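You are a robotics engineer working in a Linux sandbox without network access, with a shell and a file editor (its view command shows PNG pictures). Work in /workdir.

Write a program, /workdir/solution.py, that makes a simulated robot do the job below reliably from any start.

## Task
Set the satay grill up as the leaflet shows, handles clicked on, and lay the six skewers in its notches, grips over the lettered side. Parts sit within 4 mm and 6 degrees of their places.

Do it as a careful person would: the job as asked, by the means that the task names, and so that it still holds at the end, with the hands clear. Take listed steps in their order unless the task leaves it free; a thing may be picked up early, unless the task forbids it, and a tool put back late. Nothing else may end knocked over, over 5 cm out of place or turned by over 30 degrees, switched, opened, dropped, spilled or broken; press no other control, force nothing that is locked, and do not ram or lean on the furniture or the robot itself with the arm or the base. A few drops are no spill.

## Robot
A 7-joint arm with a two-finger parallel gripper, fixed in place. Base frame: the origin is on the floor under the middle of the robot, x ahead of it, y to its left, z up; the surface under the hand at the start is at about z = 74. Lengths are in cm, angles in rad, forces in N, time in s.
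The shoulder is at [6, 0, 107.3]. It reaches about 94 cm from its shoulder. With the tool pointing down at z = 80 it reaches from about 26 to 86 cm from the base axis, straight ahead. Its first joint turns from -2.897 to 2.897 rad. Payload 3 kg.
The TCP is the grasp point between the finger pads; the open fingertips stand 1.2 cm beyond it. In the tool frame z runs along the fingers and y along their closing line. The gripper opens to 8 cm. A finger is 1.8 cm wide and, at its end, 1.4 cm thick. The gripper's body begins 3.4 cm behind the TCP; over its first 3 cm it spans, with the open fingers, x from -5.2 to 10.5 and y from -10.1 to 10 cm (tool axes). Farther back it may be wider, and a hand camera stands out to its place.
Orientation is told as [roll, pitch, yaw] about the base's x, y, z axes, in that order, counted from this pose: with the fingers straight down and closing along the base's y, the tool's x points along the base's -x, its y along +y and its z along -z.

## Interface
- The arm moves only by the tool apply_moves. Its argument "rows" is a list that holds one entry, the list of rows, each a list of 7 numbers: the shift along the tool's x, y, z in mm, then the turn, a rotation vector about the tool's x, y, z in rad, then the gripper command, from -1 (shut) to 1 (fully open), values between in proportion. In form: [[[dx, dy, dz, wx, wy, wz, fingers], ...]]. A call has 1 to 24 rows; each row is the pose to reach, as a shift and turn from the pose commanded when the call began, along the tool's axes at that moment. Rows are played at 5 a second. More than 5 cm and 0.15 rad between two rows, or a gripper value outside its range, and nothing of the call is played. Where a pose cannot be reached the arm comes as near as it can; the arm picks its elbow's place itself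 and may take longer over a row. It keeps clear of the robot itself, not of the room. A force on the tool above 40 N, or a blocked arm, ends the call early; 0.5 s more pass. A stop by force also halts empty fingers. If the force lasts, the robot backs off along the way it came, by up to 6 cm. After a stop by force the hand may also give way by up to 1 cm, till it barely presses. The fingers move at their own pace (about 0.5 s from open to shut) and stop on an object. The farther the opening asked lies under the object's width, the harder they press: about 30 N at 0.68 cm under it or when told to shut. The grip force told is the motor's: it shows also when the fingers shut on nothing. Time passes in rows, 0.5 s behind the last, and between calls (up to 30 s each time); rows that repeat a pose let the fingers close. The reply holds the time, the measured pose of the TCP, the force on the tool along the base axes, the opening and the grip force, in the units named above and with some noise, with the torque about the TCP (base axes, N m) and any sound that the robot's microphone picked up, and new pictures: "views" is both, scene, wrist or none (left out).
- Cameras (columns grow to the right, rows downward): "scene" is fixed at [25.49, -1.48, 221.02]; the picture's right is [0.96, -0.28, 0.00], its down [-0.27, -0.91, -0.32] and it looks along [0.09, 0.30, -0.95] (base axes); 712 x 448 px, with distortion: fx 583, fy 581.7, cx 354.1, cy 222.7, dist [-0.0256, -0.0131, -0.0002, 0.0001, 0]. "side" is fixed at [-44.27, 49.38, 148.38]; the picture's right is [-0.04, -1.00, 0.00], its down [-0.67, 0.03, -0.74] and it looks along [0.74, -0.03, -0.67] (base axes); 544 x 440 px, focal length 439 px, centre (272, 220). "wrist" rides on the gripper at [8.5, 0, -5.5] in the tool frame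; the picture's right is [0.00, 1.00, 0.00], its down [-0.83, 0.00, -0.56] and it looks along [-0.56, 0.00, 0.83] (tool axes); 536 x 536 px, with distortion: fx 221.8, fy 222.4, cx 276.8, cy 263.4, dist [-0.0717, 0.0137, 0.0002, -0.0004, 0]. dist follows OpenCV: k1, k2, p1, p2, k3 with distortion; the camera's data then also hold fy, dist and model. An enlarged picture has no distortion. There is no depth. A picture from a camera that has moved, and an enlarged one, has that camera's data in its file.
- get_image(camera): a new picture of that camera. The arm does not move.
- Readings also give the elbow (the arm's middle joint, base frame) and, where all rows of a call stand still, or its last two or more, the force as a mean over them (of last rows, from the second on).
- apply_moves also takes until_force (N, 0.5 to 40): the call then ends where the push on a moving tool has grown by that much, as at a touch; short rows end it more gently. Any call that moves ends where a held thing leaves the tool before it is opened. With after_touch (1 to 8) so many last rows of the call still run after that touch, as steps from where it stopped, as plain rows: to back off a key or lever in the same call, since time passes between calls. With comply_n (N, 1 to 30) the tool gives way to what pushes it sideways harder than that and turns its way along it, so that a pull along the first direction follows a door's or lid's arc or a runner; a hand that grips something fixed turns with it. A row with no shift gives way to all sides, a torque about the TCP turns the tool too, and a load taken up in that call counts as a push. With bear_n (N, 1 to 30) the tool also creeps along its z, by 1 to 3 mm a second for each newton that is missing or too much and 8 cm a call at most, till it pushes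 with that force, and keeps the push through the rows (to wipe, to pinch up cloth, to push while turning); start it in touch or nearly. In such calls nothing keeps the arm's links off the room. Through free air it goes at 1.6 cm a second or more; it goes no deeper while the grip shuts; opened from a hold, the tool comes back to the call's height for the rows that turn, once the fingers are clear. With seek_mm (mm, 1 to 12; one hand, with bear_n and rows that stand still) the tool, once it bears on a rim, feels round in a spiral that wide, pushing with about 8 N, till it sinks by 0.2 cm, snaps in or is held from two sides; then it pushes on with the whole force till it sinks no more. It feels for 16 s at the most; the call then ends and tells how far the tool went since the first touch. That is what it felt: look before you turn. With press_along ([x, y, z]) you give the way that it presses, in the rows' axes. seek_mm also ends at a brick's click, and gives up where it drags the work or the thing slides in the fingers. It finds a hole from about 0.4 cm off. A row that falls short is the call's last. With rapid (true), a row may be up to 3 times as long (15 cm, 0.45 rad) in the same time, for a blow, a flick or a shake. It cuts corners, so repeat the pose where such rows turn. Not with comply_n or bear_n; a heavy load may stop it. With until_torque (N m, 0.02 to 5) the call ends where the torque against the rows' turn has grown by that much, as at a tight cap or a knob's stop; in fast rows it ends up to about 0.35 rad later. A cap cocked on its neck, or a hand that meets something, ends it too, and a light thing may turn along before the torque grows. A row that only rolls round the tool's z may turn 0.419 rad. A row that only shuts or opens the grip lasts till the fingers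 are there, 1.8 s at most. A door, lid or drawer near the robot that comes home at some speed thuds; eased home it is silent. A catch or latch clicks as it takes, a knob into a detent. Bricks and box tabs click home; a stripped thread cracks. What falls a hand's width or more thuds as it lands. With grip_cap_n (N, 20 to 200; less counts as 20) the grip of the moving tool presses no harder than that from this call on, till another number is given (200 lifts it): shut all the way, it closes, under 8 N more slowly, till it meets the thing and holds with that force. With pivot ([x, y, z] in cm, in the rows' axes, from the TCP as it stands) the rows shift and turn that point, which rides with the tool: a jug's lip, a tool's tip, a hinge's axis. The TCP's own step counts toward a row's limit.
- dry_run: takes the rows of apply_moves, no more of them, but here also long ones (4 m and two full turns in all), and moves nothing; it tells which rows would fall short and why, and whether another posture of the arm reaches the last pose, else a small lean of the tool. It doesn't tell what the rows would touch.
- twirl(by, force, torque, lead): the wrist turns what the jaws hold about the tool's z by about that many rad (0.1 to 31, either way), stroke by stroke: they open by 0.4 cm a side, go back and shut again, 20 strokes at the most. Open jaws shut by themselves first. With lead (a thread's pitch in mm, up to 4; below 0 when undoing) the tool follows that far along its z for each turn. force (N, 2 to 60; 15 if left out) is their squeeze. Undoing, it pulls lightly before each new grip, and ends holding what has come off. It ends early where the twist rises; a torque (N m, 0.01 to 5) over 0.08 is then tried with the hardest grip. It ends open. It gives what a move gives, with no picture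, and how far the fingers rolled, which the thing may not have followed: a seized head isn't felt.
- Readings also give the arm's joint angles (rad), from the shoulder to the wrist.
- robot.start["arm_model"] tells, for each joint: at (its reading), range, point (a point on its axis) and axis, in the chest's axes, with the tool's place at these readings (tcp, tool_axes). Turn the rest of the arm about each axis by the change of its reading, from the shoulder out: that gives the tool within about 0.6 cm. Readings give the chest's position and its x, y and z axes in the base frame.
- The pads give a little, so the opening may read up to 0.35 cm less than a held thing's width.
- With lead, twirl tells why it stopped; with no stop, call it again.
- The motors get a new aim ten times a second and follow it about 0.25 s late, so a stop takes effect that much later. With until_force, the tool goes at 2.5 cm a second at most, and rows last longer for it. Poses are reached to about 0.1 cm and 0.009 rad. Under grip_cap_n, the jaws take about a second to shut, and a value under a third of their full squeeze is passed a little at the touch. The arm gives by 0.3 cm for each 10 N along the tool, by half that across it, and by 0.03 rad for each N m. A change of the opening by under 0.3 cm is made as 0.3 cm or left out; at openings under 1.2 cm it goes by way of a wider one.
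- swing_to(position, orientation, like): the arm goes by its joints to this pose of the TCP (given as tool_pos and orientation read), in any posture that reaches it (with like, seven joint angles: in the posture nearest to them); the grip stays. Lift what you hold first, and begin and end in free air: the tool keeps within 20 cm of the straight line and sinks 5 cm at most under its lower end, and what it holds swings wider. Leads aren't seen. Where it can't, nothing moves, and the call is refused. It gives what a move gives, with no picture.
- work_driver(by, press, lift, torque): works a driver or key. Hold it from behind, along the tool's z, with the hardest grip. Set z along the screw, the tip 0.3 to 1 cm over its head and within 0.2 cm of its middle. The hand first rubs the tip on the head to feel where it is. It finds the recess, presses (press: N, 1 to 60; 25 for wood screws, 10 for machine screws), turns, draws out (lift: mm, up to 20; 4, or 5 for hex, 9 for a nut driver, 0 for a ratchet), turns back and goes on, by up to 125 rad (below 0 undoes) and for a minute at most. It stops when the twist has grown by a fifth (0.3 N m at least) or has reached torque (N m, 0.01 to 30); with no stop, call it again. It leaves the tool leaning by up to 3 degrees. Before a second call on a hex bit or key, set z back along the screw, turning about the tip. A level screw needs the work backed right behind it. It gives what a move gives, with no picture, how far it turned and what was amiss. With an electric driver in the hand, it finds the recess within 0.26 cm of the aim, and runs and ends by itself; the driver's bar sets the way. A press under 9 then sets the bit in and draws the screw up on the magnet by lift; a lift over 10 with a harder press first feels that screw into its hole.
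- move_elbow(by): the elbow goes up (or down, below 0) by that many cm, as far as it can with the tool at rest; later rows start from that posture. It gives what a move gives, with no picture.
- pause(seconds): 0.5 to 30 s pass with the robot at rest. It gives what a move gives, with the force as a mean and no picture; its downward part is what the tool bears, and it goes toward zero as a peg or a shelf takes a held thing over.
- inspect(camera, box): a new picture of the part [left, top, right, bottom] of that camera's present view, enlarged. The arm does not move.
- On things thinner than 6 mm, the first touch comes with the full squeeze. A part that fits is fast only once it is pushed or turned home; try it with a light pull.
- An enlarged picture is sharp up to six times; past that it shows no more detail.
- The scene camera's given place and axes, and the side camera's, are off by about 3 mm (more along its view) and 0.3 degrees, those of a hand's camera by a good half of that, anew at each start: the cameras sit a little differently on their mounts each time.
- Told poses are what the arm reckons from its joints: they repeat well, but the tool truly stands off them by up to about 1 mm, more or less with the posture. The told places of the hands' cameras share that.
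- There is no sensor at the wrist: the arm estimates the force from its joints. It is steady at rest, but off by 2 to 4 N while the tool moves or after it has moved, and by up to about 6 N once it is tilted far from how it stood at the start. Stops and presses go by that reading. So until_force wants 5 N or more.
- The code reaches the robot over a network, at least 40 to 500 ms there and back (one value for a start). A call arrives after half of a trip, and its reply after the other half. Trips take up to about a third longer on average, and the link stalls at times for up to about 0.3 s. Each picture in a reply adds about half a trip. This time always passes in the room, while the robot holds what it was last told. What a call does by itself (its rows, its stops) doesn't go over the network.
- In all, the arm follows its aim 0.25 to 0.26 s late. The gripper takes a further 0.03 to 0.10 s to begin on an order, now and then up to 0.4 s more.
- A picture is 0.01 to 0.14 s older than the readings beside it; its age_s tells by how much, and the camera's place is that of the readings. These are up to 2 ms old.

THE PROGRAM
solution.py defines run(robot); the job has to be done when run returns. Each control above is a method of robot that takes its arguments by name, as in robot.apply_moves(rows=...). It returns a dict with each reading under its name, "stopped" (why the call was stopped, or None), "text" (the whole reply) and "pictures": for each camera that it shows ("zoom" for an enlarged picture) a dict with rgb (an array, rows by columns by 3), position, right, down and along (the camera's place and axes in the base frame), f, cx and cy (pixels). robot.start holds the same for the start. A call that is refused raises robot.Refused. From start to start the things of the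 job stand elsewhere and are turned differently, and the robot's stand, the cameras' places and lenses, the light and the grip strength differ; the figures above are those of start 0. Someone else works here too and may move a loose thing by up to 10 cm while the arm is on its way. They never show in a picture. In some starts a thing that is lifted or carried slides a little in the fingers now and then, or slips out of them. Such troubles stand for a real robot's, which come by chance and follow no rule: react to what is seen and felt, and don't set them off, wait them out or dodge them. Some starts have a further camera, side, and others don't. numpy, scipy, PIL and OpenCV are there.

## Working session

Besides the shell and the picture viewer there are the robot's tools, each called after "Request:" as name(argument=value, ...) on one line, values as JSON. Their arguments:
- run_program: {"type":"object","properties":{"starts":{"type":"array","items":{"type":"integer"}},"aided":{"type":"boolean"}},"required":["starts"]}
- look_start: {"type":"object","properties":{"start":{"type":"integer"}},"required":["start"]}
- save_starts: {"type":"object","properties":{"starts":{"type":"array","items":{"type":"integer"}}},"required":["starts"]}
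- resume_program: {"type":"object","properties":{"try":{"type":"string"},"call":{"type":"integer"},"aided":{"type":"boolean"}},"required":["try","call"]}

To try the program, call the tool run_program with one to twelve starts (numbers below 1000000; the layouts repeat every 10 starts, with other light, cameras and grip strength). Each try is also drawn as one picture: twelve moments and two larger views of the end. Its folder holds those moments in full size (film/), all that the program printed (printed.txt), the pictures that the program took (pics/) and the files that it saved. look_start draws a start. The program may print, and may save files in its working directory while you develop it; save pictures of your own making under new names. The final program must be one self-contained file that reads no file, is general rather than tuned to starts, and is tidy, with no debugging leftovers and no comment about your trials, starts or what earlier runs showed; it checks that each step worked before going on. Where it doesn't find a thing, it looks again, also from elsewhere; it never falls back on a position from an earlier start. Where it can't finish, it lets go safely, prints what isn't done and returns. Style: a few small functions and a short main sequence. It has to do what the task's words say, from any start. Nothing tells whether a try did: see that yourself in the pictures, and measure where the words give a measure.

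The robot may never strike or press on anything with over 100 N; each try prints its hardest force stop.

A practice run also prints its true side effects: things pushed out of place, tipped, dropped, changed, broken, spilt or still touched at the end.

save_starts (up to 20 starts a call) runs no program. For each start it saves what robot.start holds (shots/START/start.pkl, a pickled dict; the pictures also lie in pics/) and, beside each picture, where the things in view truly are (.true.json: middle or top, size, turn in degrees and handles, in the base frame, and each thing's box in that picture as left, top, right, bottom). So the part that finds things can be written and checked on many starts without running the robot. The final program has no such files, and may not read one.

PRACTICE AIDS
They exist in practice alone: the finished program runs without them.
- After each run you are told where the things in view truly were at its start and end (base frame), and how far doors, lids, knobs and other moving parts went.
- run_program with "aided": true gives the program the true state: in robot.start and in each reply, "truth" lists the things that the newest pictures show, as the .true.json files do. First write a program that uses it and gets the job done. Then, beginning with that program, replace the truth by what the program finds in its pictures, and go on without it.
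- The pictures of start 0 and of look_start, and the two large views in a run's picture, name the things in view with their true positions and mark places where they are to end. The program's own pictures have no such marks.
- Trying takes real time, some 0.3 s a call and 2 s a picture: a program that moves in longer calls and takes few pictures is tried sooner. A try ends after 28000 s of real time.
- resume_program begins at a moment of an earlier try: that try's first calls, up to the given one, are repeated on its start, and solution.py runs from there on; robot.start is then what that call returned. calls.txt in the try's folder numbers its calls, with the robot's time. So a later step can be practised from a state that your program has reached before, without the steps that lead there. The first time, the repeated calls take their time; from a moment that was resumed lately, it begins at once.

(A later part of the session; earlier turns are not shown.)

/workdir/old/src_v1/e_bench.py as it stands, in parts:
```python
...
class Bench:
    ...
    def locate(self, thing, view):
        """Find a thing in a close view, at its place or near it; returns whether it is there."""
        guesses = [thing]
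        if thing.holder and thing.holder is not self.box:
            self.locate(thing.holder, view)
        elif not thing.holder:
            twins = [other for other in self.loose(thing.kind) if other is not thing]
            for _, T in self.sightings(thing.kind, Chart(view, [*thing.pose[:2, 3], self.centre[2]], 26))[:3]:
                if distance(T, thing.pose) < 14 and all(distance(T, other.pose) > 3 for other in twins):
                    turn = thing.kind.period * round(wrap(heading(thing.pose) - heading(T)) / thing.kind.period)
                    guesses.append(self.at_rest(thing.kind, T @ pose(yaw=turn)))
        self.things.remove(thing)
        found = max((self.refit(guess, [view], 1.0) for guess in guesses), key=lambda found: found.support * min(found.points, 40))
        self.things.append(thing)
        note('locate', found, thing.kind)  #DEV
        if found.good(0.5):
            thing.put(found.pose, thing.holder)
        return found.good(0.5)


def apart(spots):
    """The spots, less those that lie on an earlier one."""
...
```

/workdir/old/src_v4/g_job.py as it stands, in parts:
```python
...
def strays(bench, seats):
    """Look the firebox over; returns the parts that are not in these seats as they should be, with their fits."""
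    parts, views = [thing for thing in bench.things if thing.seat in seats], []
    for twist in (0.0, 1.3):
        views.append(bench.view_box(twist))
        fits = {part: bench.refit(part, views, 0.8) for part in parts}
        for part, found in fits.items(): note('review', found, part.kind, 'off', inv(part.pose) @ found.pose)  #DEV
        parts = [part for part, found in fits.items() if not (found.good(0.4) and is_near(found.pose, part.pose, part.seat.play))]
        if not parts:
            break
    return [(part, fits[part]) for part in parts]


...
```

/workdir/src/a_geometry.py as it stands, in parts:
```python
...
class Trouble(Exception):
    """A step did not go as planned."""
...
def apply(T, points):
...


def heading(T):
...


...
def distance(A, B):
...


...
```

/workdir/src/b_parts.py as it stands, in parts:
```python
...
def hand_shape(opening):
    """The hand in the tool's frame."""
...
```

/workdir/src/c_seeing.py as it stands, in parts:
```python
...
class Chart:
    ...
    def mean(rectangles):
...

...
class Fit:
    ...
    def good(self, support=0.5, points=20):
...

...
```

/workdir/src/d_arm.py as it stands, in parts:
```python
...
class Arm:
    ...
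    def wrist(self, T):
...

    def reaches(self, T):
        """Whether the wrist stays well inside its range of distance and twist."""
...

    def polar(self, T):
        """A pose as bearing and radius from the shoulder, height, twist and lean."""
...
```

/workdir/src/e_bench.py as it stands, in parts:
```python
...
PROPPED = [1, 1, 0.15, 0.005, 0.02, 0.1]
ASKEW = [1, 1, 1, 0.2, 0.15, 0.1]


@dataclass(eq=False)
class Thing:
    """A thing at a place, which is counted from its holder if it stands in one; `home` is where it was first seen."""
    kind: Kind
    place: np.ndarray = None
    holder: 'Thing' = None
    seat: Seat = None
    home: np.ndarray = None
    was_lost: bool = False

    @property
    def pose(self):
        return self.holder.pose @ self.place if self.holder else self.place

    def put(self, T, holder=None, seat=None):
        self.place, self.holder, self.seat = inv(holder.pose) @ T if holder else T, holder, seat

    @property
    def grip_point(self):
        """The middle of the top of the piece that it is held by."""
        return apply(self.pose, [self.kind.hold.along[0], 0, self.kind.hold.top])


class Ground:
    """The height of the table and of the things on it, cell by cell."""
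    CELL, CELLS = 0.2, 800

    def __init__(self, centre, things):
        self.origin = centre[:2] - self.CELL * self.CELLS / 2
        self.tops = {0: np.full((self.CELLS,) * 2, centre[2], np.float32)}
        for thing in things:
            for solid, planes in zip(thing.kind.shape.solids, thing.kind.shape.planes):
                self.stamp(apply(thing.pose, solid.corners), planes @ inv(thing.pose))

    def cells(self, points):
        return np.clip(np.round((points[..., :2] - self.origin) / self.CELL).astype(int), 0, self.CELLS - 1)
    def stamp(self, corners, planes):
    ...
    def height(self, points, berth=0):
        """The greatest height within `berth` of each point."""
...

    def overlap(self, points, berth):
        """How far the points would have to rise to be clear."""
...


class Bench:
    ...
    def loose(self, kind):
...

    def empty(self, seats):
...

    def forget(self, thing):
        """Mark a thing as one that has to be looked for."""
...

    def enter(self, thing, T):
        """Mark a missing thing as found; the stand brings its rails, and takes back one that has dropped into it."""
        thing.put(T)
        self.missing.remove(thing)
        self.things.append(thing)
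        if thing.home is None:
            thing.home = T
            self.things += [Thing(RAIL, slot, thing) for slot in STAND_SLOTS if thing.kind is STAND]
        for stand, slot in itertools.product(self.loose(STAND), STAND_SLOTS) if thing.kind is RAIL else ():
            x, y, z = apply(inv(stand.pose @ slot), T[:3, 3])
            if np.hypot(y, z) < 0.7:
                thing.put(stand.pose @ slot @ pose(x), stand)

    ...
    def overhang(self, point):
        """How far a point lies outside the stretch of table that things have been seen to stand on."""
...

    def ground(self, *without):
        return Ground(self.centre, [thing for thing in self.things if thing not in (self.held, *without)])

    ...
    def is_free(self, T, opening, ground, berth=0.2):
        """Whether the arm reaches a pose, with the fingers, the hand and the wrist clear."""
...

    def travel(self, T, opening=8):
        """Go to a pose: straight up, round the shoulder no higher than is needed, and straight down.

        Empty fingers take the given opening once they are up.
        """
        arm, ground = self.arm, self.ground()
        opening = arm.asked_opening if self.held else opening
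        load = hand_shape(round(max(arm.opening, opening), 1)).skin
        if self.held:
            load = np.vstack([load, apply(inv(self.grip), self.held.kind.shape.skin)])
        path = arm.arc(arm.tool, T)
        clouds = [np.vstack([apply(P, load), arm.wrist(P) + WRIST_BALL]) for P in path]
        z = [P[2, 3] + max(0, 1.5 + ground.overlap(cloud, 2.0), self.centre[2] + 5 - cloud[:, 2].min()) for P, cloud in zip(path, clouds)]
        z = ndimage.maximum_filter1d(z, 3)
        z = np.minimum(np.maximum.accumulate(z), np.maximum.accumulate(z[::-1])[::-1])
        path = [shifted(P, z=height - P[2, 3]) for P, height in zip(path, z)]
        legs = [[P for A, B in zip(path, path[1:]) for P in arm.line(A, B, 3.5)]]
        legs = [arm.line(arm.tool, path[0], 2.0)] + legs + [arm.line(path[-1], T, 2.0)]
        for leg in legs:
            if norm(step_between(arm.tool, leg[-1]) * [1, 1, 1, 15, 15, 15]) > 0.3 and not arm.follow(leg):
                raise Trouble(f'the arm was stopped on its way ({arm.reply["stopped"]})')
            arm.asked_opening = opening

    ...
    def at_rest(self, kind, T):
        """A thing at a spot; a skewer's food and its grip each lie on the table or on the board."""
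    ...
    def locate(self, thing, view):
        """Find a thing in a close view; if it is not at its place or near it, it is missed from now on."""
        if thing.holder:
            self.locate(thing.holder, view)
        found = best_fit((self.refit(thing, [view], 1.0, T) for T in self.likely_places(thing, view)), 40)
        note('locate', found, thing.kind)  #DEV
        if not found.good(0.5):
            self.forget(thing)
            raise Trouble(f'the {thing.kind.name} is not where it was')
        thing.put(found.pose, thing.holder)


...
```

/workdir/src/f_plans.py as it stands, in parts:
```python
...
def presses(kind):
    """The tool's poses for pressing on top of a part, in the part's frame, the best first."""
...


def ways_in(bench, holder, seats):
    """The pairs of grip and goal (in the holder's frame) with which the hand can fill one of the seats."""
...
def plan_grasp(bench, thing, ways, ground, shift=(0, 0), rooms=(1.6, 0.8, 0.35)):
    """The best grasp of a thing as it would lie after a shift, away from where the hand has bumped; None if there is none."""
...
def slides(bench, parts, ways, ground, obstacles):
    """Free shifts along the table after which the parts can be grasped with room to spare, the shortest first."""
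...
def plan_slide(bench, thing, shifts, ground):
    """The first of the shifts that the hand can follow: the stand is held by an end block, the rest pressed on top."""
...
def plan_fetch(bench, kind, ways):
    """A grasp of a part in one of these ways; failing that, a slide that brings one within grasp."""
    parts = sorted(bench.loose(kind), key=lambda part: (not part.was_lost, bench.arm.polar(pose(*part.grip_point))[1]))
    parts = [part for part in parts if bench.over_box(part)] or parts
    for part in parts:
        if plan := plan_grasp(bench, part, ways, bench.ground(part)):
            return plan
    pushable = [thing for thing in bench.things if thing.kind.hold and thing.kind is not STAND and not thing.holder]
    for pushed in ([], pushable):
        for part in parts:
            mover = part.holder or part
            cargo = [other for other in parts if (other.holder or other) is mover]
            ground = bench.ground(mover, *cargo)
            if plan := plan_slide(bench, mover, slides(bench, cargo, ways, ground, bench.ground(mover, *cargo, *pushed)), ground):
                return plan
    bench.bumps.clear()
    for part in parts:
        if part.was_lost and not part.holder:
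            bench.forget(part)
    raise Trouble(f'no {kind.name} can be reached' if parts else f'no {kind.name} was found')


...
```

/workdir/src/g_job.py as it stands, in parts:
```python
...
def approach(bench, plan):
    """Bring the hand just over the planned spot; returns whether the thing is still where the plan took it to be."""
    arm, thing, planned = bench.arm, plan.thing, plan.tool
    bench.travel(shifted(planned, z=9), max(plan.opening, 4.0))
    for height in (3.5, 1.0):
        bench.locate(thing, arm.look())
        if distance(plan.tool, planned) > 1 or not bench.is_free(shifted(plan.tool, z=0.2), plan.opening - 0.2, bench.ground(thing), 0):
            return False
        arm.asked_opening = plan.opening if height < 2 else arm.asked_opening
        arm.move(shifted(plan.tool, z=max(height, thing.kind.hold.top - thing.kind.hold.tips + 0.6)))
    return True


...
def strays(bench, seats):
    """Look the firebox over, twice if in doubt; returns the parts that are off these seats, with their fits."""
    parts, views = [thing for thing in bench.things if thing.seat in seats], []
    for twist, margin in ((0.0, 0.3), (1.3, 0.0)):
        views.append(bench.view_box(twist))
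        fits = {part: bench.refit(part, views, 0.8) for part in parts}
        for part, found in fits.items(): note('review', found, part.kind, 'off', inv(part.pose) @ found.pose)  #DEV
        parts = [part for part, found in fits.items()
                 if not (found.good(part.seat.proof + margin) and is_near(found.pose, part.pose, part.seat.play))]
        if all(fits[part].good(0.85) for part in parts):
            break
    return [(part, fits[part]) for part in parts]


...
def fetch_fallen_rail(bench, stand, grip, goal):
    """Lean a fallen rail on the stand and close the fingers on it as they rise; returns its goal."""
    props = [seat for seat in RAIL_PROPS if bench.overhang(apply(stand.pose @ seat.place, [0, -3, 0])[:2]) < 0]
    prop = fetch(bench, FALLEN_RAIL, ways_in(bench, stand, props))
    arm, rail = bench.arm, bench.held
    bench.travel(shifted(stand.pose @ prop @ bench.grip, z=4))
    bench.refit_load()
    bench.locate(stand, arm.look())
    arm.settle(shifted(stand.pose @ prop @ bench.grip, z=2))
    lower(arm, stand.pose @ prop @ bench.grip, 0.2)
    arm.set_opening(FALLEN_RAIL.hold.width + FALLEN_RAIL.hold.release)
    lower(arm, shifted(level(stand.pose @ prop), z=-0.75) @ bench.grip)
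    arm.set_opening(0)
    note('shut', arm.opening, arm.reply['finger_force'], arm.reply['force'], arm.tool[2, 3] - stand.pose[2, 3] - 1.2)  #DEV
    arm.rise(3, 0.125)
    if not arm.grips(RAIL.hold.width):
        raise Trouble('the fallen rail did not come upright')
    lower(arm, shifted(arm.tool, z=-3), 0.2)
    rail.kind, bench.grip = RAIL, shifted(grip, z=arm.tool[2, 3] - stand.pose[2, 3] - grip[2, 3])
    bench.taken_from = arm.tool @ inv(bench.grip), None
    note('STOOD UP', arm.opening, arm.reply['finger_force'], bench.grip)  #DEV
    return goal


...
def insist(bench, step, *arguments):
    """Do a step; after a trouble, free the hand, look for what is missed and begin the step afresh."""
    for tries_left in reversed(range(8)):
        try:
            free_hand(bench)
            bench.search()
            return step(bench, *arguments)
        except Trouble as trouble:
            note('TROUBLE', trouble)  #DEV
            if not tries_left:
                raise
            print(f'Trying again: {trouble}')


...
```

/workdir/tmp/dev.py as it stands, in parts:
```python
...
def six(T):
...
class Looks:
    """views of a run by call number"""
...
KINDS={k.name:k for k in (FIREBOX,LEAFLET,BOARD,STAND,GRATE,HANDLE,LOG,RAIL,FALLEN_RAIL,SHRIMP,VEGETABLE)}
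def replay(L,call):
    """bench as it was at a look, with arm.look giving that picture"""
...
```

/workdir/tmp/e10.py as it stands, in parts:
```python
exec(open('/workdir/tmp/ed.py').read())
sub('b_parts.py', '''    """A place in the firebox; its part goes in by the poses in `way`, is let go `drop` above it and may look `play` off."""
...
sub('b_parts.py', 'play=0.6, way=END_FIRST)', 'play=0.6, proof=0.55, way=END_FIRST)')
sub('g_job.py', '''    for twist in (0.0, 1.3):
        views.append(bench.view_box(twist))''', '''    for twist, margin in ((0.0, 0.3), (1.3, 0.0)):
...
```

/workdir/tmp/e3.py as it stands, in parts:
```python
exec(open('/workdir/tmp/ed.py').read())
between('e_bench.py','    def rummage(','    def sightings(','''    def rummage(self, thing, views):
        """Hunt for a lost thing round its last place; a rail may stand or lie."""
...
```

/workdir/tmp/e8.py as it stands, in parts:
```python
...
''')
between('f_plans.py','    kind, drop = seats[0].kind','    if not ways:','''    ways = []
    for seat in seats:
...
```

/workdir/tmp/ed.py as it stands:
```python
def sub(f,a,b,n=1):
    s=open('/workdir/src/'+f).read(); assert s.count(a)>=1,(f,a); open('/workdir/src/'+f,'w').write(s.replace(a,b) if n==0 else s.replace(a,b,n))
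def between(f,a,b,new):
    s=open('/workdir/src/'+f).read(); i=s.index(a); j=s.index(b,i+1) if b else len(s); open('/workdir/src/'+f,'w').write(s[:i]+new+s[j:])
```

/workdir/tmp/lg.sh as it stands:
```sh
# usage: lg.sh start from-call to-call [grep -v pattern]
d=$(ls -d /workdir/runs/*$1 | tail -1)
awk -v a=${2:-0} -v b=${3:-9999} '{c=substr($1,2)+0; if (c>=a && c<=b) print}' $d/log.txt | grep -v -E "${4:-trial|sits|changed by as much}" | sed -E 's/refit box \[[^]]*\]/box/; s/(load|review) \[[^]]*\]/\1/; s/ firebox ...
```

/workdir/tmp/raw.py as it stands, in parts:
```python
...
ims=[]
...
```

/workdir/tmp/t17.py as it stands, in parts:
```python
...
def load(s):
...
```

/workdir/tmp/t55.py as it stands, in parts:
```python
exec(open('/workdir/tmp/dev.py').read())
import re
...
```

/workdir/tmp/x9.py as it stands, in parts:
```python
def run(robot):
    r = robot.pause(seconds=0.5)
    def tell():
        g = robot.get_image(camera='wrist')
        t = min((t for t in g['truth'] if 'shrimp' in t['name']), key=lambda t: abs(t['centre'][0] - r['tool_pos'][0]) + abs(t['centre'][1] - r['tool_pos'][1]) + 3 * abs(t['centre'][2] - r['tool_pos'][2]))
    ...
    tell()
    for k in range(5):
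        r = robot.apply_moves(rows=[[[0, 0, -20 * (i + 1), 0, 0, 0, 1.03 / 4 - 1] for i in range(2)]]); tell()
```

```bash
cd /workdir; cat > tmp/t65.py <<'E'
exec(open('/workdir/tmp/dev.py').read())
L=Looks('060_start140'); call=[c for c in L.calls if c<=474][-1]
b,v=replay(L,call); b.missing=[]
first=[q[6] for q in L.rows if q[6] and len(q[6]['things'])>10][0]
b.table=[c[:2] for n,P,h in first['things'] if h is None for c in apply(np.array(P),KINDS[n].shape.solids[0].corners)]
for t in b.things:
    if t.holder is b.box: t.seat=min((s for s in SEATS if s.kind is t.kind), key=lambda s: distance(s.place, t.place))
sk=b.loose(SHRIMP)[0]; print(len(b.loose(SHRIMP)))
for a in (-143+90,-143-90):
  T=pose(22.3,47.5,74.7,a*DEG)@pose(2.4); print(six(T), 'in box', six(inv(b.box.pose)@T), 'grip in box', apply(inv(b.box.pose)@T,[-11,0,0]))
sk.put(pose(22.3,47.5,74.7,127*DEG)@pose(2.4))
ways=ways_in(b,b.box,b.empty(SKEWER_SEATS)[:1]); g=b.ground(sk)
print('grasp',plan_grasp(b,sk,ways,g), 'overhang',b.overhang(sk.pose[:2,3]))
t=time.time(); s=slides(b,[sk],ways,g,g); print(len(s),s[:5],time.time()-t)
holds=[grip for grip in presses(sk.kind) if b.is_free(sk.pose@grip,0,g)]; print(len(holds),[six(h@DOWN) for h in holds[:3]])
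p=plan_slide(b,sk,s,g); print(p)
skin=apply(sk.pose,sk.kind.shape.skin); print('under', (g.height(skin,0.2)>=skin[:,2]+1).sum(), len(skin))
for L_ in (0,2,4,6,8,10,12,14,16):
    sh=L_*sk.pose[:2,0]; print(L_, g.overlap(skin+[*sh,0],0.2).round(2), b.overhang(skin.mean(0)[:2]+sh).round(1), bool(plan_grasp(b,sk,ways,g,sh,[1.6])))
E
python tmp/t65.py
```

```text
1
[ 23.74  45.58  74.7  -53.     0.     0.  ] in box [-14.54  -8.49   0.63  -7.75   0.     0.  ] grip in box [-25.44  -7.     0.63]
[ 20.86  49.42  74.7  127.     0.     0.  ] in box [-19.29  -7.84   0.63 172.25   0.     0.  ] grip in box [-8.4  -9.32  0.63]
grasp None overhang -13.430680004466147
0 [] 0.0018994808197021484
61 [array([ 7.2,  0. ,  1.3, 60. ,  0. ,  0. ]), array([ 7.2,  0. ,  1.3, 75. ,  0. ,  0. ]), array([ 7.2,  0. ,  1.3, 90. ,  0. ,  0. ])]
None
under 28 304
0 11.3 -13.2 False
2 11.3 -13.5 False
4 11.3 -13.7 False
6 11.3 -14.0 False
8 0.06 -14.3 False
10 0.06 -14.6 False
12 0.06 -14.8 False
14 0.06 -15.1 True
16 0.06 -15.4 True
```

```bash
cd /workdir; W=220 sh tmp/lg.sh 060_start142 138 172; awk '$1>=205 && $1<=262' runs/061_start201/calls.txt | tr '\n' ';' | sed 's/apply_moves/m/g; s/get_image/LOOK/g'; echo; python - <<'E'
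import json,glob
d='/workdir/runs/061_start201'
calls=[l.split() for l in open(d+'/calls.txt') if l[0].isdigit()]
looks=[c for c in calls if c[3]=='get_image']
pics=sorted(glob.glob(d+'/pics/*.json')); pics=[p for p in pics if not p.split('/')[-1].startswith('000')]
for c,p in zip(looks,pics):
    if 225<int(c[0])<350:
        j=json.load(open(p)); print(c[0],p.split('/')[-1][:3],[round(x) for x in j['position']],end=' | ')
E
```

```text
[138] locate [57.94 48.32 73.98 92.96 0.11 0.] s=0.93 n=115 err=[0. 0.1 0. 0.] log
[140] locate [57.9 48.35 73.99 92.87 0.11 -0.01] s=0.86 n=115 err=[0. 0.1 0. -0.1] log
[145] PLAN log [61.65 45.2 73.99 92.87 0.11 -0.01] grip [0. 0. 2.4 0. 0. 0.] 5.500 None
[147] locate [61.72 45.17 73.99 93.24 0.1 -0.03] s=0.91 n=179 err=[0.1 0. 0. 0.2] log
[149] locate [61.71 45.23 73.99 93.07 0.1 -0.04] s=0.87 n=179 err=[0.1 0. 0. 0.1] log
[155] reply stopped in row 1: the force on the tool passed its limit at 40 N (the readings are from after the stop) at [61.72 45.18 76.61 -87.01 -0.4 -179.48] off [-0.01 -0.04 -0.03 0. 0.01 0.] F [-2.1, 0.0, 2.8]
[155] pinch log 0.186 4.520 4.900
[156] TROUBLE the log was not caught
[156] PLAN log [61.71 45.23 73.99 93.07 0.1 -0.04] grip [0. 0. 2.4 0. 0. 0.] 5.500 None
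[159] locate [61.8 45.18 73.99 92.71 0.11 -0.05] s=0.87 n=179 err=[0.1 0. 0. -0.3] log
[161] locate [61.81 45.28 73.99 92.54 0.1 -0.06] s=0.87 n=179 err=[0.2 0. 0. -0.5] log
[167] pinch log 0.197 3.800 33.800
[170] load s=0.38 n=131 err=[0.1 -0.1 0.2 -0.6] tilt=4 log moved [-0.04 -0.06 0. -0.15 0. 0.01]
[170] box s=0.57 n=114 err=[0. 0. 0.1 -0.5]
[172] load s=0.39 n=133 err=[0.1 -0.2 0.1 -0.7] tilt=5 log moved [-0.03 -0.09 0. -0.28 -0.01 0.]
[172] box s=0.65 n=100 err=[0. 0. 0. -0.5]
205 329.1 s m;206 329.9 s m;207 330.0 s LOOK;208 331.1 s m;209 331.2 s LOOK;210 332.4 s m;211 333.2 s m;212 334.0 s m;213 337.3 s m;214 337.4 s LOOK;215 338.4 s m;216 339.7 s m;217 341.1 s m;218 342.2 s m;219 343.8 s m;220 343.9 s LOOK;221 347.0 s m;222 347.9 s m;223 348.0 s LOOK;224 349.4 s m;225 349.5 s LOOK;226 351.1 s m;227 351.9 s m;228 352.7 s m;229 354.1 s m;230 355.4 s m;231 360.9 s m;232 365.3 s m;233 366.5 s m;234 367.6 s m;235 368.5 s m;236 372.1 s m;237 372.2 s LOOK;238 373.9 s m;239 374.0 s LOOK;240 375.6 s m;241 376.4 s m;242 377.3 s m;243 378.9 s m;244 380.2 s m;245 381.5 s m;246 386.9 s m;247 388.7 s m;248 388.9 s LOOK;249 390.0 s m;250 390.1 s LOOK;251 391.3 s m;252 392.1 s m;253 392.9 s m;254 394.0 s m;255 394.8 s m;256 395.6 s m;257 396.5 s m;258 397.3 s m;259 398.1 s m;260 399.0 s m;261 400.2 s m;262 400.3 s LOOK;
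237 270 [32, 30, 93] | 239 272 [32, 30, 87] | 248 282 [45, 35, 95] | 250 284 [45, 35, 94] | 262 296 [45, 35, 91] | 267 301 [49, 28, 103] | 269 304 [46, 35, 100] | 271 306 [46, 34, 95] | 279 314 [46, 34, 102] | 281 316 [46, 34, 96] | 289 324 [43, 36, 102] | 291 327 [47, 16, 101] | 293 329 [64, 27, 102] | 296 333 [42, 38, 102] | 298 335 [47, 18, 102] | 300 337 [64, 28, 102] | 303 341 [45, 35, 100] | 305 343 [45, 35, 95] | 311 349 [45, 35, 95] | 313 351 [45, 35, 94] | 327 365 [45, 35, 92] | 332 371 [49, 28, 102] | 335 374 [35, 33, 93] | 337 376 [35, 33, 87] | 347 386 [54, 44, 95] | 349 388 [54, 44, 94] | 
```

```bash
cd /workdir; python tmp/raw.py 061_start201 0.6 296 301 304 314 324 341
```

```text
(no output)
```

View /workdir/tmp/a.png

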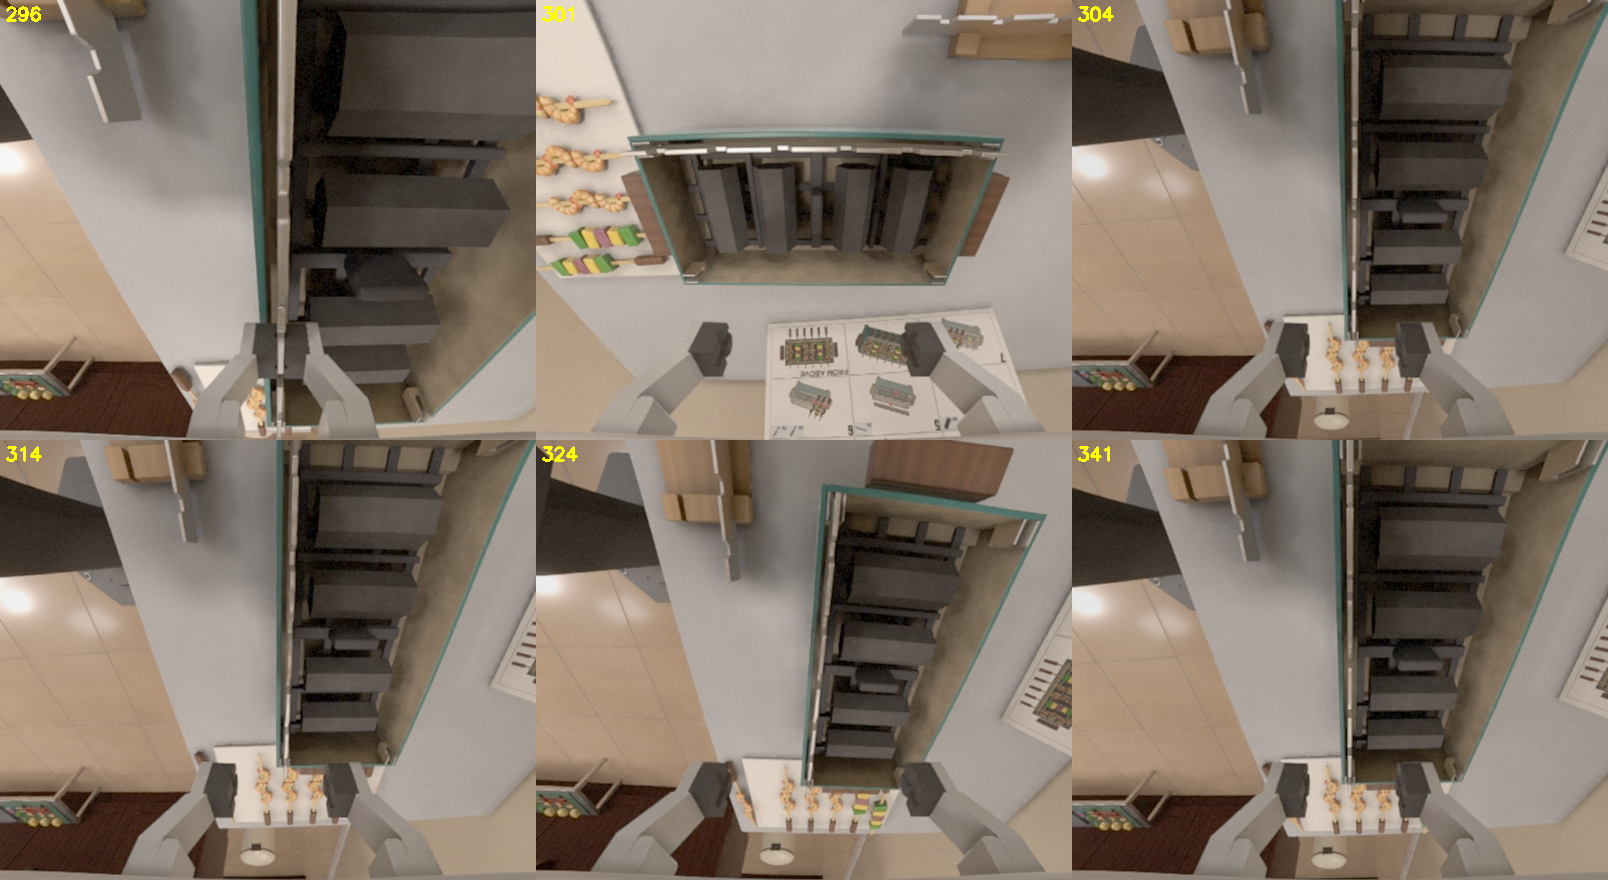

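```bash
cd /workdir; cat > tmp/e11.py <<'E'
exec(open('/workdir/tmp/ed.py').read())
# 1. sag allowance
sub('e_bench.py', '''        Empty fingers take the given opening once they are up.
        """
        arm, ground = self.arm, self.ground()
        opening = arm.asked_opening if self.held else opening
        load = hand_shape(round(max(arm.opening, opening), 1)).skin
        if self.held:
            load = np.vstack([load, apply(inv(self.grip), self.held.kind.shape.skin)])
        path = arm.arc(arm.tool, T)
        clouds = [np.vstack([apply(P, load), arm.wrist(P) + WRIST_BALL]) for P in path]
        z = [P[2, 3] + max(0, 1.5 + ground.overlap(cloud, 2.0), self.centre[2] + 5 - cloud[:, 2].min()) for P, cloud in zip(path, clouds)]
        z = ndimage.maximum_filter1d(z, 3)
''', '''        Empty fingers take the given opening once they are up.
        """
        arm, ground = self.arm, self.ground()
        opening = arm.asked_opening if self.held else opening
        path = arm.arc(arm.tool, T)
        z = ndimage.maximum_filter1d([self.safe_height(P, max(arm.opening, opening), ground) for P in path], 3)
''')
sub('e_bench.py', '''    def travel(self, T, opening=8):''', '''    def safe_height(self, T, opening, ground):
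        """How high the tool has to pass over a pose to clear everything, also if the held part sags in the fingers."""
        load = apply(inv(self.grip), self.held.kind.shape.skin) if self.held else np.zeros((0, 3))
        sagged = load + np.outer(SAG * np.abs(load[:, 0]), [0, 0, 1])
        cloud = np.vstack([apply(T, hand_shape(round(opening, 1)).skin), apply(T, load), self.arm.wrist(T) + WRIST_BALL])
        return T[2, 3] + max(0, self.centre[2] + 5 - cloud[:, 2].min(), 1.5 + ground.overlap(cloud, 2.0),
                             0.5 + ground.overlap(apply(T, sagged), 2.0))

    def travel(self, T, opening=8):''')
sub('e_bench.py', '''ASKEW = [1, 1, 1, 0.2, 0.15, 0.1]
''', '''ASKEW = [1, 1, 1, 0.2, 0.15, 0.1]

# How far a held part may tilt between the fingers.
SAG = 13 * DEG
''')
# 2. overhangs do not stop a slide
sub('e_bench.py', '''    """The height of the table and of the things on it, cell by cell."""
    CELL, CELLS = 0.2, 800

    def __init__(self, centre, things):''', '''    """The height of the table and of the things on it, cell by cell, leaving out what hangs higher than `ceiling`."""
    CELL, CELLS = 0.2, 800

    def __init__(self, centre, things, ceiling=np.inf):''')
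sub('e_bench.py', '''                self.stamp(apply(thing.pose, solid.corners), planes @ inv(thing.pose))
''', '''                corners = apply(thing.pose, solid.corners)
                if corners[:, 2].min() < centre[2] + ceiling:
                    self.stamp(corners, planes @ inv(thing.pose))
''')
sub('e_bench.py', '''    def ground(self, *without):
        return Ground(self.centre, [thing for thing in self.things if thing not in (self.held, *without)])''',
'''    def ground(self, *without, ceiling=np.inf):
        return Ground(self.centre, [thing for thing in self.things if thing not in (self.held, *without)], ceiling)''')
sub('f_plans.py', '''            ground = bench.ground(mover, *cargo)
            if plan := plan_slide(bench, mover, slides(bench, cargo, ways, ground, bench.ground(mover, *cargo, *pushed)), ground):''',
'''            ground, obstacles = bench.ground(mover, *cargo), bench.ground(mover, *cargo, *pushed, ceiling=5.5)
            if plan := plan_slide(bench, mover, slides(bench, cargo, ways, ground, obstacles), ground):''')
# 3. confirmed
sub('e_bench.py', '''    """A thing at a place, which is counted from its holder if it stands in one; `home` is where it was first seen."""
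''', '''    """A thing at a place, which is counted from its holder if it stands in one; `home` is where it was first seen.

    It is `confirmed` when it was missed and then found at that same place, so that it is merely hard to see from close by.
    """
''')
sub('e_bench.py', '''    was_lost: bool = False
''', '''    was_lost: bool = False
    confirmed: bool = False
''')
sub('e_bench.py', '''        thing.put(T)
        self.missing.remove(thing)''', '''        thing.confirmed = thing.was_lost and distance(T, thing.pose) < 0.8
        thing.put(T)
        self.missing.remove(thing)''')
sub('e_bench.py', '''        if not found.good(0.5):
            self.forget(thing)
            raise Trouble(f'the {thing.kind.name} is not where it was')
        thing.put(found.pose, thing.holder)
''', '''        if found.good(0.5):
            thing.put(found.pose, thing.holder)
        elif not thing.confirmed:
            self.forget(thing)
            raise Trouble(f'the {thing.kind.name} is not where it was')
''')
sub('g_job.py', '''thing.kind.hold.tips + 0.6)))
    return True''', '''thing.kind.hold.tips + 0.6)))
    thing.confirmed = False
    return True''')
# 4. always a second look in doubt
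sub('g_job.py', '''        if all(fits[part].good(0.85) for part in parts):
            break''', '''        if not parts:
            break''')
sub('g_job.py', 'reversed(range(8))', 'reversed(range(10))')
E
python tmp/e11.py; sed -i 's/^t=time.time(); s=slides(b,\[sk\],ways,g,g)/t=time.time(); s=slides(b,[sk],ways,g,b.ground(sk,ceiling=5.5))/' tmp/t65.py; python tmp/t65.py | sed -n 4,14p | cut -c1-250; cat tmp/moved.py
```

```text
grasp None overhang -13.430680004466147
3 [array([-9.96,  8.36]), array([-12.12,   7.  ]), array([-9.64, 11.49])] 0.1621081829071045
61 [array([ 7.2,  0. ,  1.3, 60. ,  0. ,  0. ]), array([ 7.2,  0. ,  1.3, 75. ,  0. ,  0. ]), array([ 7.2,  0. ,  1.3, 90. ,  0. ,  0. ])]
Plan(thing=Thing(kind=Kind(name='shrimp skewer', count=4, shape=<__main__.Shape object at 0x7f6b99f7ed50>, patches=[Patch(material='brown', z=1.6, inside=(((-13.8, -9.399999999999999), 0.5),), outside=(((-14, -9.2), (1.1, 1.9)), ((-14, -9.2), (-1.9, 
       [ 0.8 , -0.6 ,  0.  , 49.42],
       [ 0.  ,  0.  ,  1.  , 74.7 ],
       [ 0.  ,  0.  ,  0.  ,  1.  ]]), holder=None, seat=None, home=None, was_lost=False, confirmed=False), grip=array([[-0.5 , -0.87,  0.  ,  7.2 ],
       [-0.87,  0.5 ,  0.  ,  0.  ],
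       [ 0.  ,  0.  , -1.  ,  1.3 ],
       [ 0.  ,  0.  ,  0.  ,  1.  ]]), opening=0.0, goal=None, shift=array([-9.96,  8.36]))
under 28 304
exec(open('/workdir/tmp/dev.py').read())
import re
for d in sorted(glob.glob(f'/workdir/runs/{sys.argv[1]}_start*')):
    plan=None; out=[]
    for l in open(d+'/log.txt'):
        m=re.match(r'\[(\d+) \d+s\] PLAN ([a-z ]+) \[([^\]]*)\]',l)
        if m: plan=(m.group(2),np.array(m.group(3).split(),float)); continue
        m=re.match(r'\[(\d+) \d+s\] locate \[([^\]]*)\] s=(\S+) n=\d+ (?:err=\[.*\] )?(?:tilt=\d+ )?([a-z ]+)$',l.strip())
        if m and plan and m.group(4)==plan[0]:
            p=np.array(m.group(2).split(),float); dd=norm(p[:2]-plan[1][:2])
            if dd>1.2 or float(m.group(3))<0.5: out.append(f'{m.group(1)}:{plan[0]} d={dd:.1f} a={p[3]-plan[1][3]:.0f} s={m.group(3)}')
            plan=(plan[0],p)
    print(d.split('/')[-1],out)
```

```bash
cd /workdir; cat > tmp/t66.py <<'E'
exec(open('/workdir/tmp/dev.py').read())
import re
def state(L,call):
    b,v=replay(L,[c for c in L.calls if c<=call and L.rows[L.calls.index(c)][1]=='wrist'][-1]); b.missing=[]; b.held=None
    first=[q[6] for q in L.rows if q[6] and len(q[6]['things'])>10][0]
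    b.table=[c[:2] for n,P,h in first['things'] if h is None for c in apply(np.array(P),KINDS[n].shape.solids[0].corners)]
    for t in b.things:
        if t.holder is b.box: t.seat=min((s for s in SEATS if s.kind is t.kind), key=lambda s: distance(s.place, t.place))
    return b,first
rng=np.random.default_rng(1); res={}
for s in map(int,sys.argv[1:]):
    L=Looks(f'060_start{s}')
    plans=[(int(m.group(1)),m.group(2)) for l in open(L.dir+'/log.txt') for m in [re.match(r'\[(\d+) \d+s\] PLAN ([a-z ]+) \[.*None',l)] if m]
    for name,seats in (('handle',HANDLE_SEATS),('grate',GRATE_SEATS),('log',LOG_SEATS),('shrimp skewer',SKEWER_SEATS)):
        call=[c for c,n in plans if n==name][-1]+4
        b,first=state(L,call); kind=KINDS[name]
        if not b.loose(kind): print('skip',s,name); continue
        part=b.loose(kind)[0]; ways=ways_in(b,b.box,b.empty(seats)[:1]); low=b.ground(part,*b.loose(BOARD),ceiling=5.5)
        homes=[np.array(P) for n,P,h in first['things'] if n.split()[-1]==name.split()[-1]]
        for mode in ('moved','dropped'):
            n=0
            while n<8:
                H=homes[rng.integers(len(homes))]
                if mode=='moved':
                    a=rng.uniform(0,2*PI); r=rng.uniform(4,10); T=pose(H[0,3]+r*np.cos(a),H[1,3]+r*np.sin(a),0,heading(H)+rng.normal()*0.3)
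                else:
                    k=rng.uniform(0.3,1); T=pose(*((1-k)*H[:2,3]+k*b.box.pose[:2,3]+rng.normal(size=2)*6),0,rng.uniform(0,2*PI))
                T=b.at_rest(kind,T); skin=apply(T,kind.shape.skin)
                if low.overlap(skin,0.2)>0.1 or b.overhang(T[:2,3])>(3 if mode=='moved' else -2): 
                    if rng.random()<0.01: n+=1
                    continue
                n+=1; part.put(T); part.was_lost=False
                try: p=plan_fetch(b,kind,ways); out='grasp' if p.shift is None else 'slide'
                except Trouble: out='NONE'; print(s,name,mode,'at',six(T)[[0,1,3]],'in box',six(inv(b.box.pose)@T)[[0,1,3]],'r',b.arm.polar(T)[1].round(),'ovh',b.overhang(T[:2,3]).round(1),flush=True)
                res.setdefault((name,mode),[]).append(out)
for k,v in res.items(): print(k,{o:v.count(o) for o in set(v)})
E
(timeout 560 python tmp/t66.py 140 141 142 143 144 > tmp/o1.txt 2>&1 &) ; timeout 560 python tmp/t66.py 145 146 147 148 149 > tmp/o2.txt 2>&1; sleep 15; cat tmp/o1.txt tmp/o2.txt
```

```text
140 handle dropped at [  25.75   51.05 -145.68] in box [ -16.89   -3.16 -100.34] r 55.0 ovh -18.1
140 shrimp skewer moved at [ 83.06  21.   -76.83] in box [ 44.6   16.57 -31.42] r 80.0 ovh 1.3
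141 handle dropped at [ 63.03  42.29 -19.91] in box [-1.64 11.61 27.72] r 71.0 ovh -28.2
141 shrimp skewer moved at [ 90.43  19.17 -36.89] in box [33.97 16.21 10.77] r 87.0 ovh -4.0
141 shrimp skewer dropped at [ 62.    42.1  147.71] in box [  -2.13   10.65 -164.63] r 70.0 ovh -29.1
141 shrimp skewer dropped at [  67.05   14.91 -136.26] in box [ 21.37  -3.94 -88.6 ] r 63.0 ovh -17.2
142 handle dropped at [ 62.96  26.47 -81.94] in box [ 16.23   7.63 -30.52] r 63.0 ovh -25.0
142 log moved at [ 45.53  84.52 141.4 ] in box [ -40.01   30.21 -167.11] r 93.0 ovh 1.2
144 handle dropped at [44.4  32.1  50.41] in box [-16.96  -2.05  91.15] r 50.0 ovh -21.6
144 shrimp skewer moved at [ 87.54  12.8  122.13] in box [ 28.27  11.54 162.99] r 83.0 ovh -11.8
('handle', 'moved') {'grasp': 39}
('handle', 'dropped') {'slide': 13, 'grasp': 21, 'NONE': 4}
('grate', 'moved') {'grasp': 37}
('grate', 'dropped') {'grasp': 27}
('log', 'moved') {'slide': 13, 'grasp': 26, 'NONE': 1}
('log', 'dropped') {'slide': 17, 'grasp': 22}
('shrimp skewer', 'moved') {'slide': 5, 'grasp': 32, 'NONE': 3}
('shrimp skewer', 'dropped') {'slide': 14, 'grasp': 23, 'NONE': 2}
146 handle dropped at [26.54 51.59 46.29] in box [-18.5   -1.88  88.56] r 56.0 ovh -19.3
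147 handle dropped at [  25.49   56.76 -118.99] in box [-16.82  -3.79 -82.78] r 60.0 ovh -17.9
147 handle dropped at [ 35.45  41.27 118.19] in box [  0.36 -10.4  154.4 ] r 51.0 ovh -13.6
147 log moved at [ 54.72  61.92 148.53] in box [   3.6    17.66 -175.1 ] r 79.0 ovh -19.3
148 handle dropped at [ 65.89  33.1  -23.07] in box [-17.93   4.65  70.97] r 68.0 ovh -26.6
148 handle dropped at [61.62 34.27 -5.36] in box [-18.8    0.3   88.68] r 65.0 ovh -22.7
148 log moved at [ 75.94  59.18 113.2 ] in box [ -44.65   12.85 -152.78] r 92.0 ovh 0.5
148 log dropped at [61.54 34.08  6.01] in box [-18.59   0.24 100.03] r 65.0 ovh -22.6
148 shrimp skewer dropped at [ 49.64   6.27 -98.68] in box [ 9.96 -9.69 -4.75] r 44.0 ovh -11.3
('handle', 'moved') {'slide': 9, 'grasp': 30}
('handle', 'dropped') {'slide': 20, 'NONE': 5, 'grasp': 11}
('grate', 'moved') {'grasp': 40}
('grate', 'dropped') {'grasp': 23}
('log', 'moved') {'slide': 14, 'NONE': 2, 'grasp': 24}
('log', 'dropped') {'slide': 16, 'NONE': 1, 'grasp': 23}
('shrimp skewer', 'moved') {'slide': 3, 'grasp': 37}
('shrimp skewer', 'dropped') {'slide': 20, 'NONE': 1, 'grasp': 17}
```

```bash
cd /workdir; cat > tmp/t67.py <<'E'
exec(open('/workdir/tmp/t66.py').read().split('rng=np')[0])
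for s,name,x,y,a in ((140,'shrimp skewer',83.06,21,-76.83),(141,'shrimp skewer',90.43,19.17,-36.89),(144,'shrimp skewer',87.54,12.8,122.13),(147,'log',54.72,61.92,148.53),(141,'shrimp skewer',67.05,14.91,-136.26),(148,'shrimp skewer',49.64,6.27,-98.68),(147,'handle',35.45,41.27,118.19),(142,'handle',62.96,26.47,-81.94)):
    L=Looks(f'060_start{s}')
    plans=[(int(m.group(1)),m.group(2)) for l in open(L.dir+'/log.txt') for m in [re.match(r'\[(\d+) \d+s\] PLAN ([a-z ]+) \[.*None',l)] if m]
    b,first=state(L,[c for c,n in plans if n==name][-1]+4); kind=KINDS[name]; seats={'log':LOG_SEATS,'handle':HANDLE_SEATS}.get(name,SKEWER_SEATS)
    part=b.loose(kind)[0]; ways=ways_in(b,b.box,b.empty(seats)[:1]); part.put(b.at_rest(kind,pose(x,y,0,a*DEG)))
    g=b.ground(part); sl=slides(b,[part],ways,g,b.ground(part,ceiling=5.5))
    holds=[grip for grip in presses(kind) if b.is_free(part.pose@grip,0,g)]
    print(s,name,'slides',len(sl),'holds',len(holds),'reach',sum(b.arm.reaches(part.pose@grip) for grip in presses(kind)),'grip r',b.arm.polar(pose(*part.grip_point))[1].round(),six(part.pose))
E
python tmp/t67.py
```

```text
140 shrimp skewer slides 0 holds 182 reach 182 grip r 81.0 [ 83.06  21.    74.76 -76.83   0.     0.  ]
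141 shrimp skewer slides 0 holds 75 reach 169 grip r 80.0 [ 90.43  19.17  74.7  -36.89   0.     0.  ]
144 shrimp skewer slides 0 holds 4 reach 56 grip r 87.0 [ 87.54  12.8   74.77 122.13   0.     0.  ]
147 log slides 1 holds 25 reach 204 grip r 79.0 [ 54.72  61.92  74.08 148.53   0.     0.  ]
141 shrimp skewer slides 0 holds 74 reach 531 grip r 73.0 [  67.05   14.91   75.5  -136.26    0.      0.  ]
148 shrimp skewer slides 0 holds 4 reach 628 grip r 48.0 [ 49.64   6.27  74.6  -98.68   0.     0.  ]
147 handle slides 0 holds 11 reach 374 grip r 51.0 [ 35.45  41.27  74.08 118.19   0.     0.  ]
142 handle slides 0 holds 23 reach 368 grip r 63.0 [ 62.96  26.47  74.04 -81.94   0.     0.  ]
```

```bash
cd /workdir; for r in 039 040 050 057 060; do python tmp/moved.py $r | grep -v '\[\]' | cut -c1-200; done
```

```text
039_start80 ['227:log d=1.7 a=26 s=0.88']
039_start81 ['53:handle d=11.8 a=-2 s=0.77', '56:handle d=1.9 a=2 s=1.00', '337:vegetable skewer d=43.7 a=86 s=0.95']
039_start82 ['184:log d=1.9 a=-1 s=0.89', '260:log d=4.8 a=6 s=0.85', '271:log d=3.8 a=-0 s=0.82', '556:shrimp skewer d=8.5 a=-2 s=0.97']
039_start83 ['407:shrimp skewer d=12.8 a=-194 s=0.28']
039_start84 ['351:vegetable skewer d=2.1 a=-17 s=0.97']
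039_start85 ['29:handle d=5.1 a=-0 s=0.54', '32:handle d=2.8 a=-1 s=0.97', '182:log d=2.3 a=-33 s=0.93', '440:shrimp skewer d=38.7 a=-81 s=0.90']
039_start86 ['372:shrimp skewer d=48.2 a=-81 s=0.95']
039_start88 ['446:vegetable skewer d=27.4 a=104 s=0.84']
039_start89 ['85:grate d=5.4 a=-1 s=0.98']
039_start98 ['415:vegetable skewer d=27.5 a=103 s=0.89']
040_start101 ['339:vegetable skewer d=43.9 a=85 s=0.94', '377:shrimp skewer d=50.2 a=81 s=0.93']
040_start102 ['196:log d=2.4 a=-38 s=0.94', '458:shrimp skewer d=2.1 a=-9 s=0.98']
040_start103 ['186:log d=1.9 a=-331 s=0.97', '322:vegetable skewer d=41.1 a=-94 s=0.95', '396:vegetable skewer d=1.8 a=-9 s=1.00', '426:vegetable skewer d=26.0 a=80 s=0.94', '487:shrimp skewer d=19.7 
040_start91 ['333:vegetable skewer d=43.7 a=85 s=0.94']
040_start92 ['241:log d=8.2 a=0 s=0.92', '252:log d=2.2 a=-30 s=0.73', '539:shrimp skewer d=3.0 a=-9 s=0.99']
040_start93 ['150:log d=10.2 a=3 s=0.46', '202:log d=1.3 a=-340 s=0.90']
040_start94 ['409:vegetable skewer d=36.0 a=-84 s=0.93']
040_start95 ['98:handle d=1.2 a=0 s=0.99', '110:handle d=5.3 a=-0 s=0.69', '113:handle d=11.7 a=1 s=0.66']
040_start96 ['382:shrimp skewer d=48.2 a=-80 s=0.95', '490:shrimp skewer d=10.7 a=-183 s=0.09']
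040_start99 ['212:log d=2.0 a=-332 s=0.85']
050_start102 ['212:log d=2.6 a=-41 s=0.97', '493:shrimp skewer d=6.4 a=-5 s=0.71']
050_start105 ['189:log d=8.4 a=0 s=0.88']
050_start106 ['106:log d=9.7 a=-1 s=0.99', '528:vegetable skewer d=26.5 a=76 s=0.93']
050_start108 ['464:vegetable skewer d=26.8 a=104 s=0.87']
050_start109 ['222:log d=1.8 a=-338 s=0.88']
050_start111 ['354:vegetable skewer d=43.7 a=85 s=0.94', '469:shrimp skewer d=28.3 a=-92 s=0.87']
050_start112 ['229:log d=2.1 a=-31 s=0.91', '500:shrimp skewer d=7.2 a=-4 s=0.93']
050_start113 ['76:grate d=9.4 a=0 s=0.99', '390:vegetable skewer d=2.4 a=16 s=0.98']
050_start95 ['158:log d=5.5 a=-0 s=0.88', '199:log d=2.1 a=-32 s=0.87']
057_start115 ['133:log d=8.0 a=86 s=0.25', '203:log d=1.7 a=-25 s=0.79']
057_start116 ['189:log d=14.1 a=-281 s=0.37', '209:log d=6.3 a=-0 s=0.87', '220:log d=1.4 a=-20 s=0.84', '432:shrimp skewer d=48.1 a=-80 s=0.91', '556:shrimp skewer d=29.2 a=-89 s=0.92', '596:shrimp s
057_start117 ['200:log d=0.3 a=-1 s=0.17']
057_start118 ['441:vegetable skewer d=27.7 a=104 s=0.88']
057_start121 ['346:vegetable skewer d=43.8 a=85 s=0.92', '384:shrimp skewer d=50.2 a=81 s=0.94']
057_start122 ['212:log d=2.1 a=-33 s=0.95', '483:shrimp skewer d=8.5 a=-4 s=0.94']
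057_start123 ['190:log d=1.9 a=-330 s=0.97']
057_start124 ['354:shrimp skewer d=47.5 a=94 s=0.92']
057_start95 ['206:log d=1.8 a=-25 s=0.81']
060_start140 ['348:vegetable skewer d=47.7 a=104 s=0.96']
060_start141 ['106:log d=10.8 a=-90 s=0.97', '109:log d=10.9 a=90 s=0.99', '113:log d=10.7 a=-90 s=0.97', '116:log d=10.9 a=90 s=0.99', '360:vegetable skewer d=43.7 a=86 s=0.92', '399:shrimp skewer d=
060_start142 ['236:log d=1.8 a=-27 s=0.83', '554:shrimp skewer d=8.2 a=-4 s=1.00']
060_start146 ['398:shrimp skewer d=48.2 a=-81 s=0.92']
060_start148 ['435:vegetable skewer d=2.6 a=-21 s=1.00', '449:vegetable skewer d=2.5 a=19 s=0.99', '478:vegetable skewer d=28.6 a=105 s=0.90']
060_start149 ['217:log d=1.5 a=-337 s=0.87', '332:vegetable skewer d=24.3 a=-268 s=0.85']
060_start150 ['215:log d=8.1 a=71 s=0.37']
060_start151 ['81:grate d=6.8 a=0 s=0.76', '356:vegetable skewer d=43.7 a=86 s=0.95', '396:shrimp skewer d=50.1 a=81 s=0.92']
```

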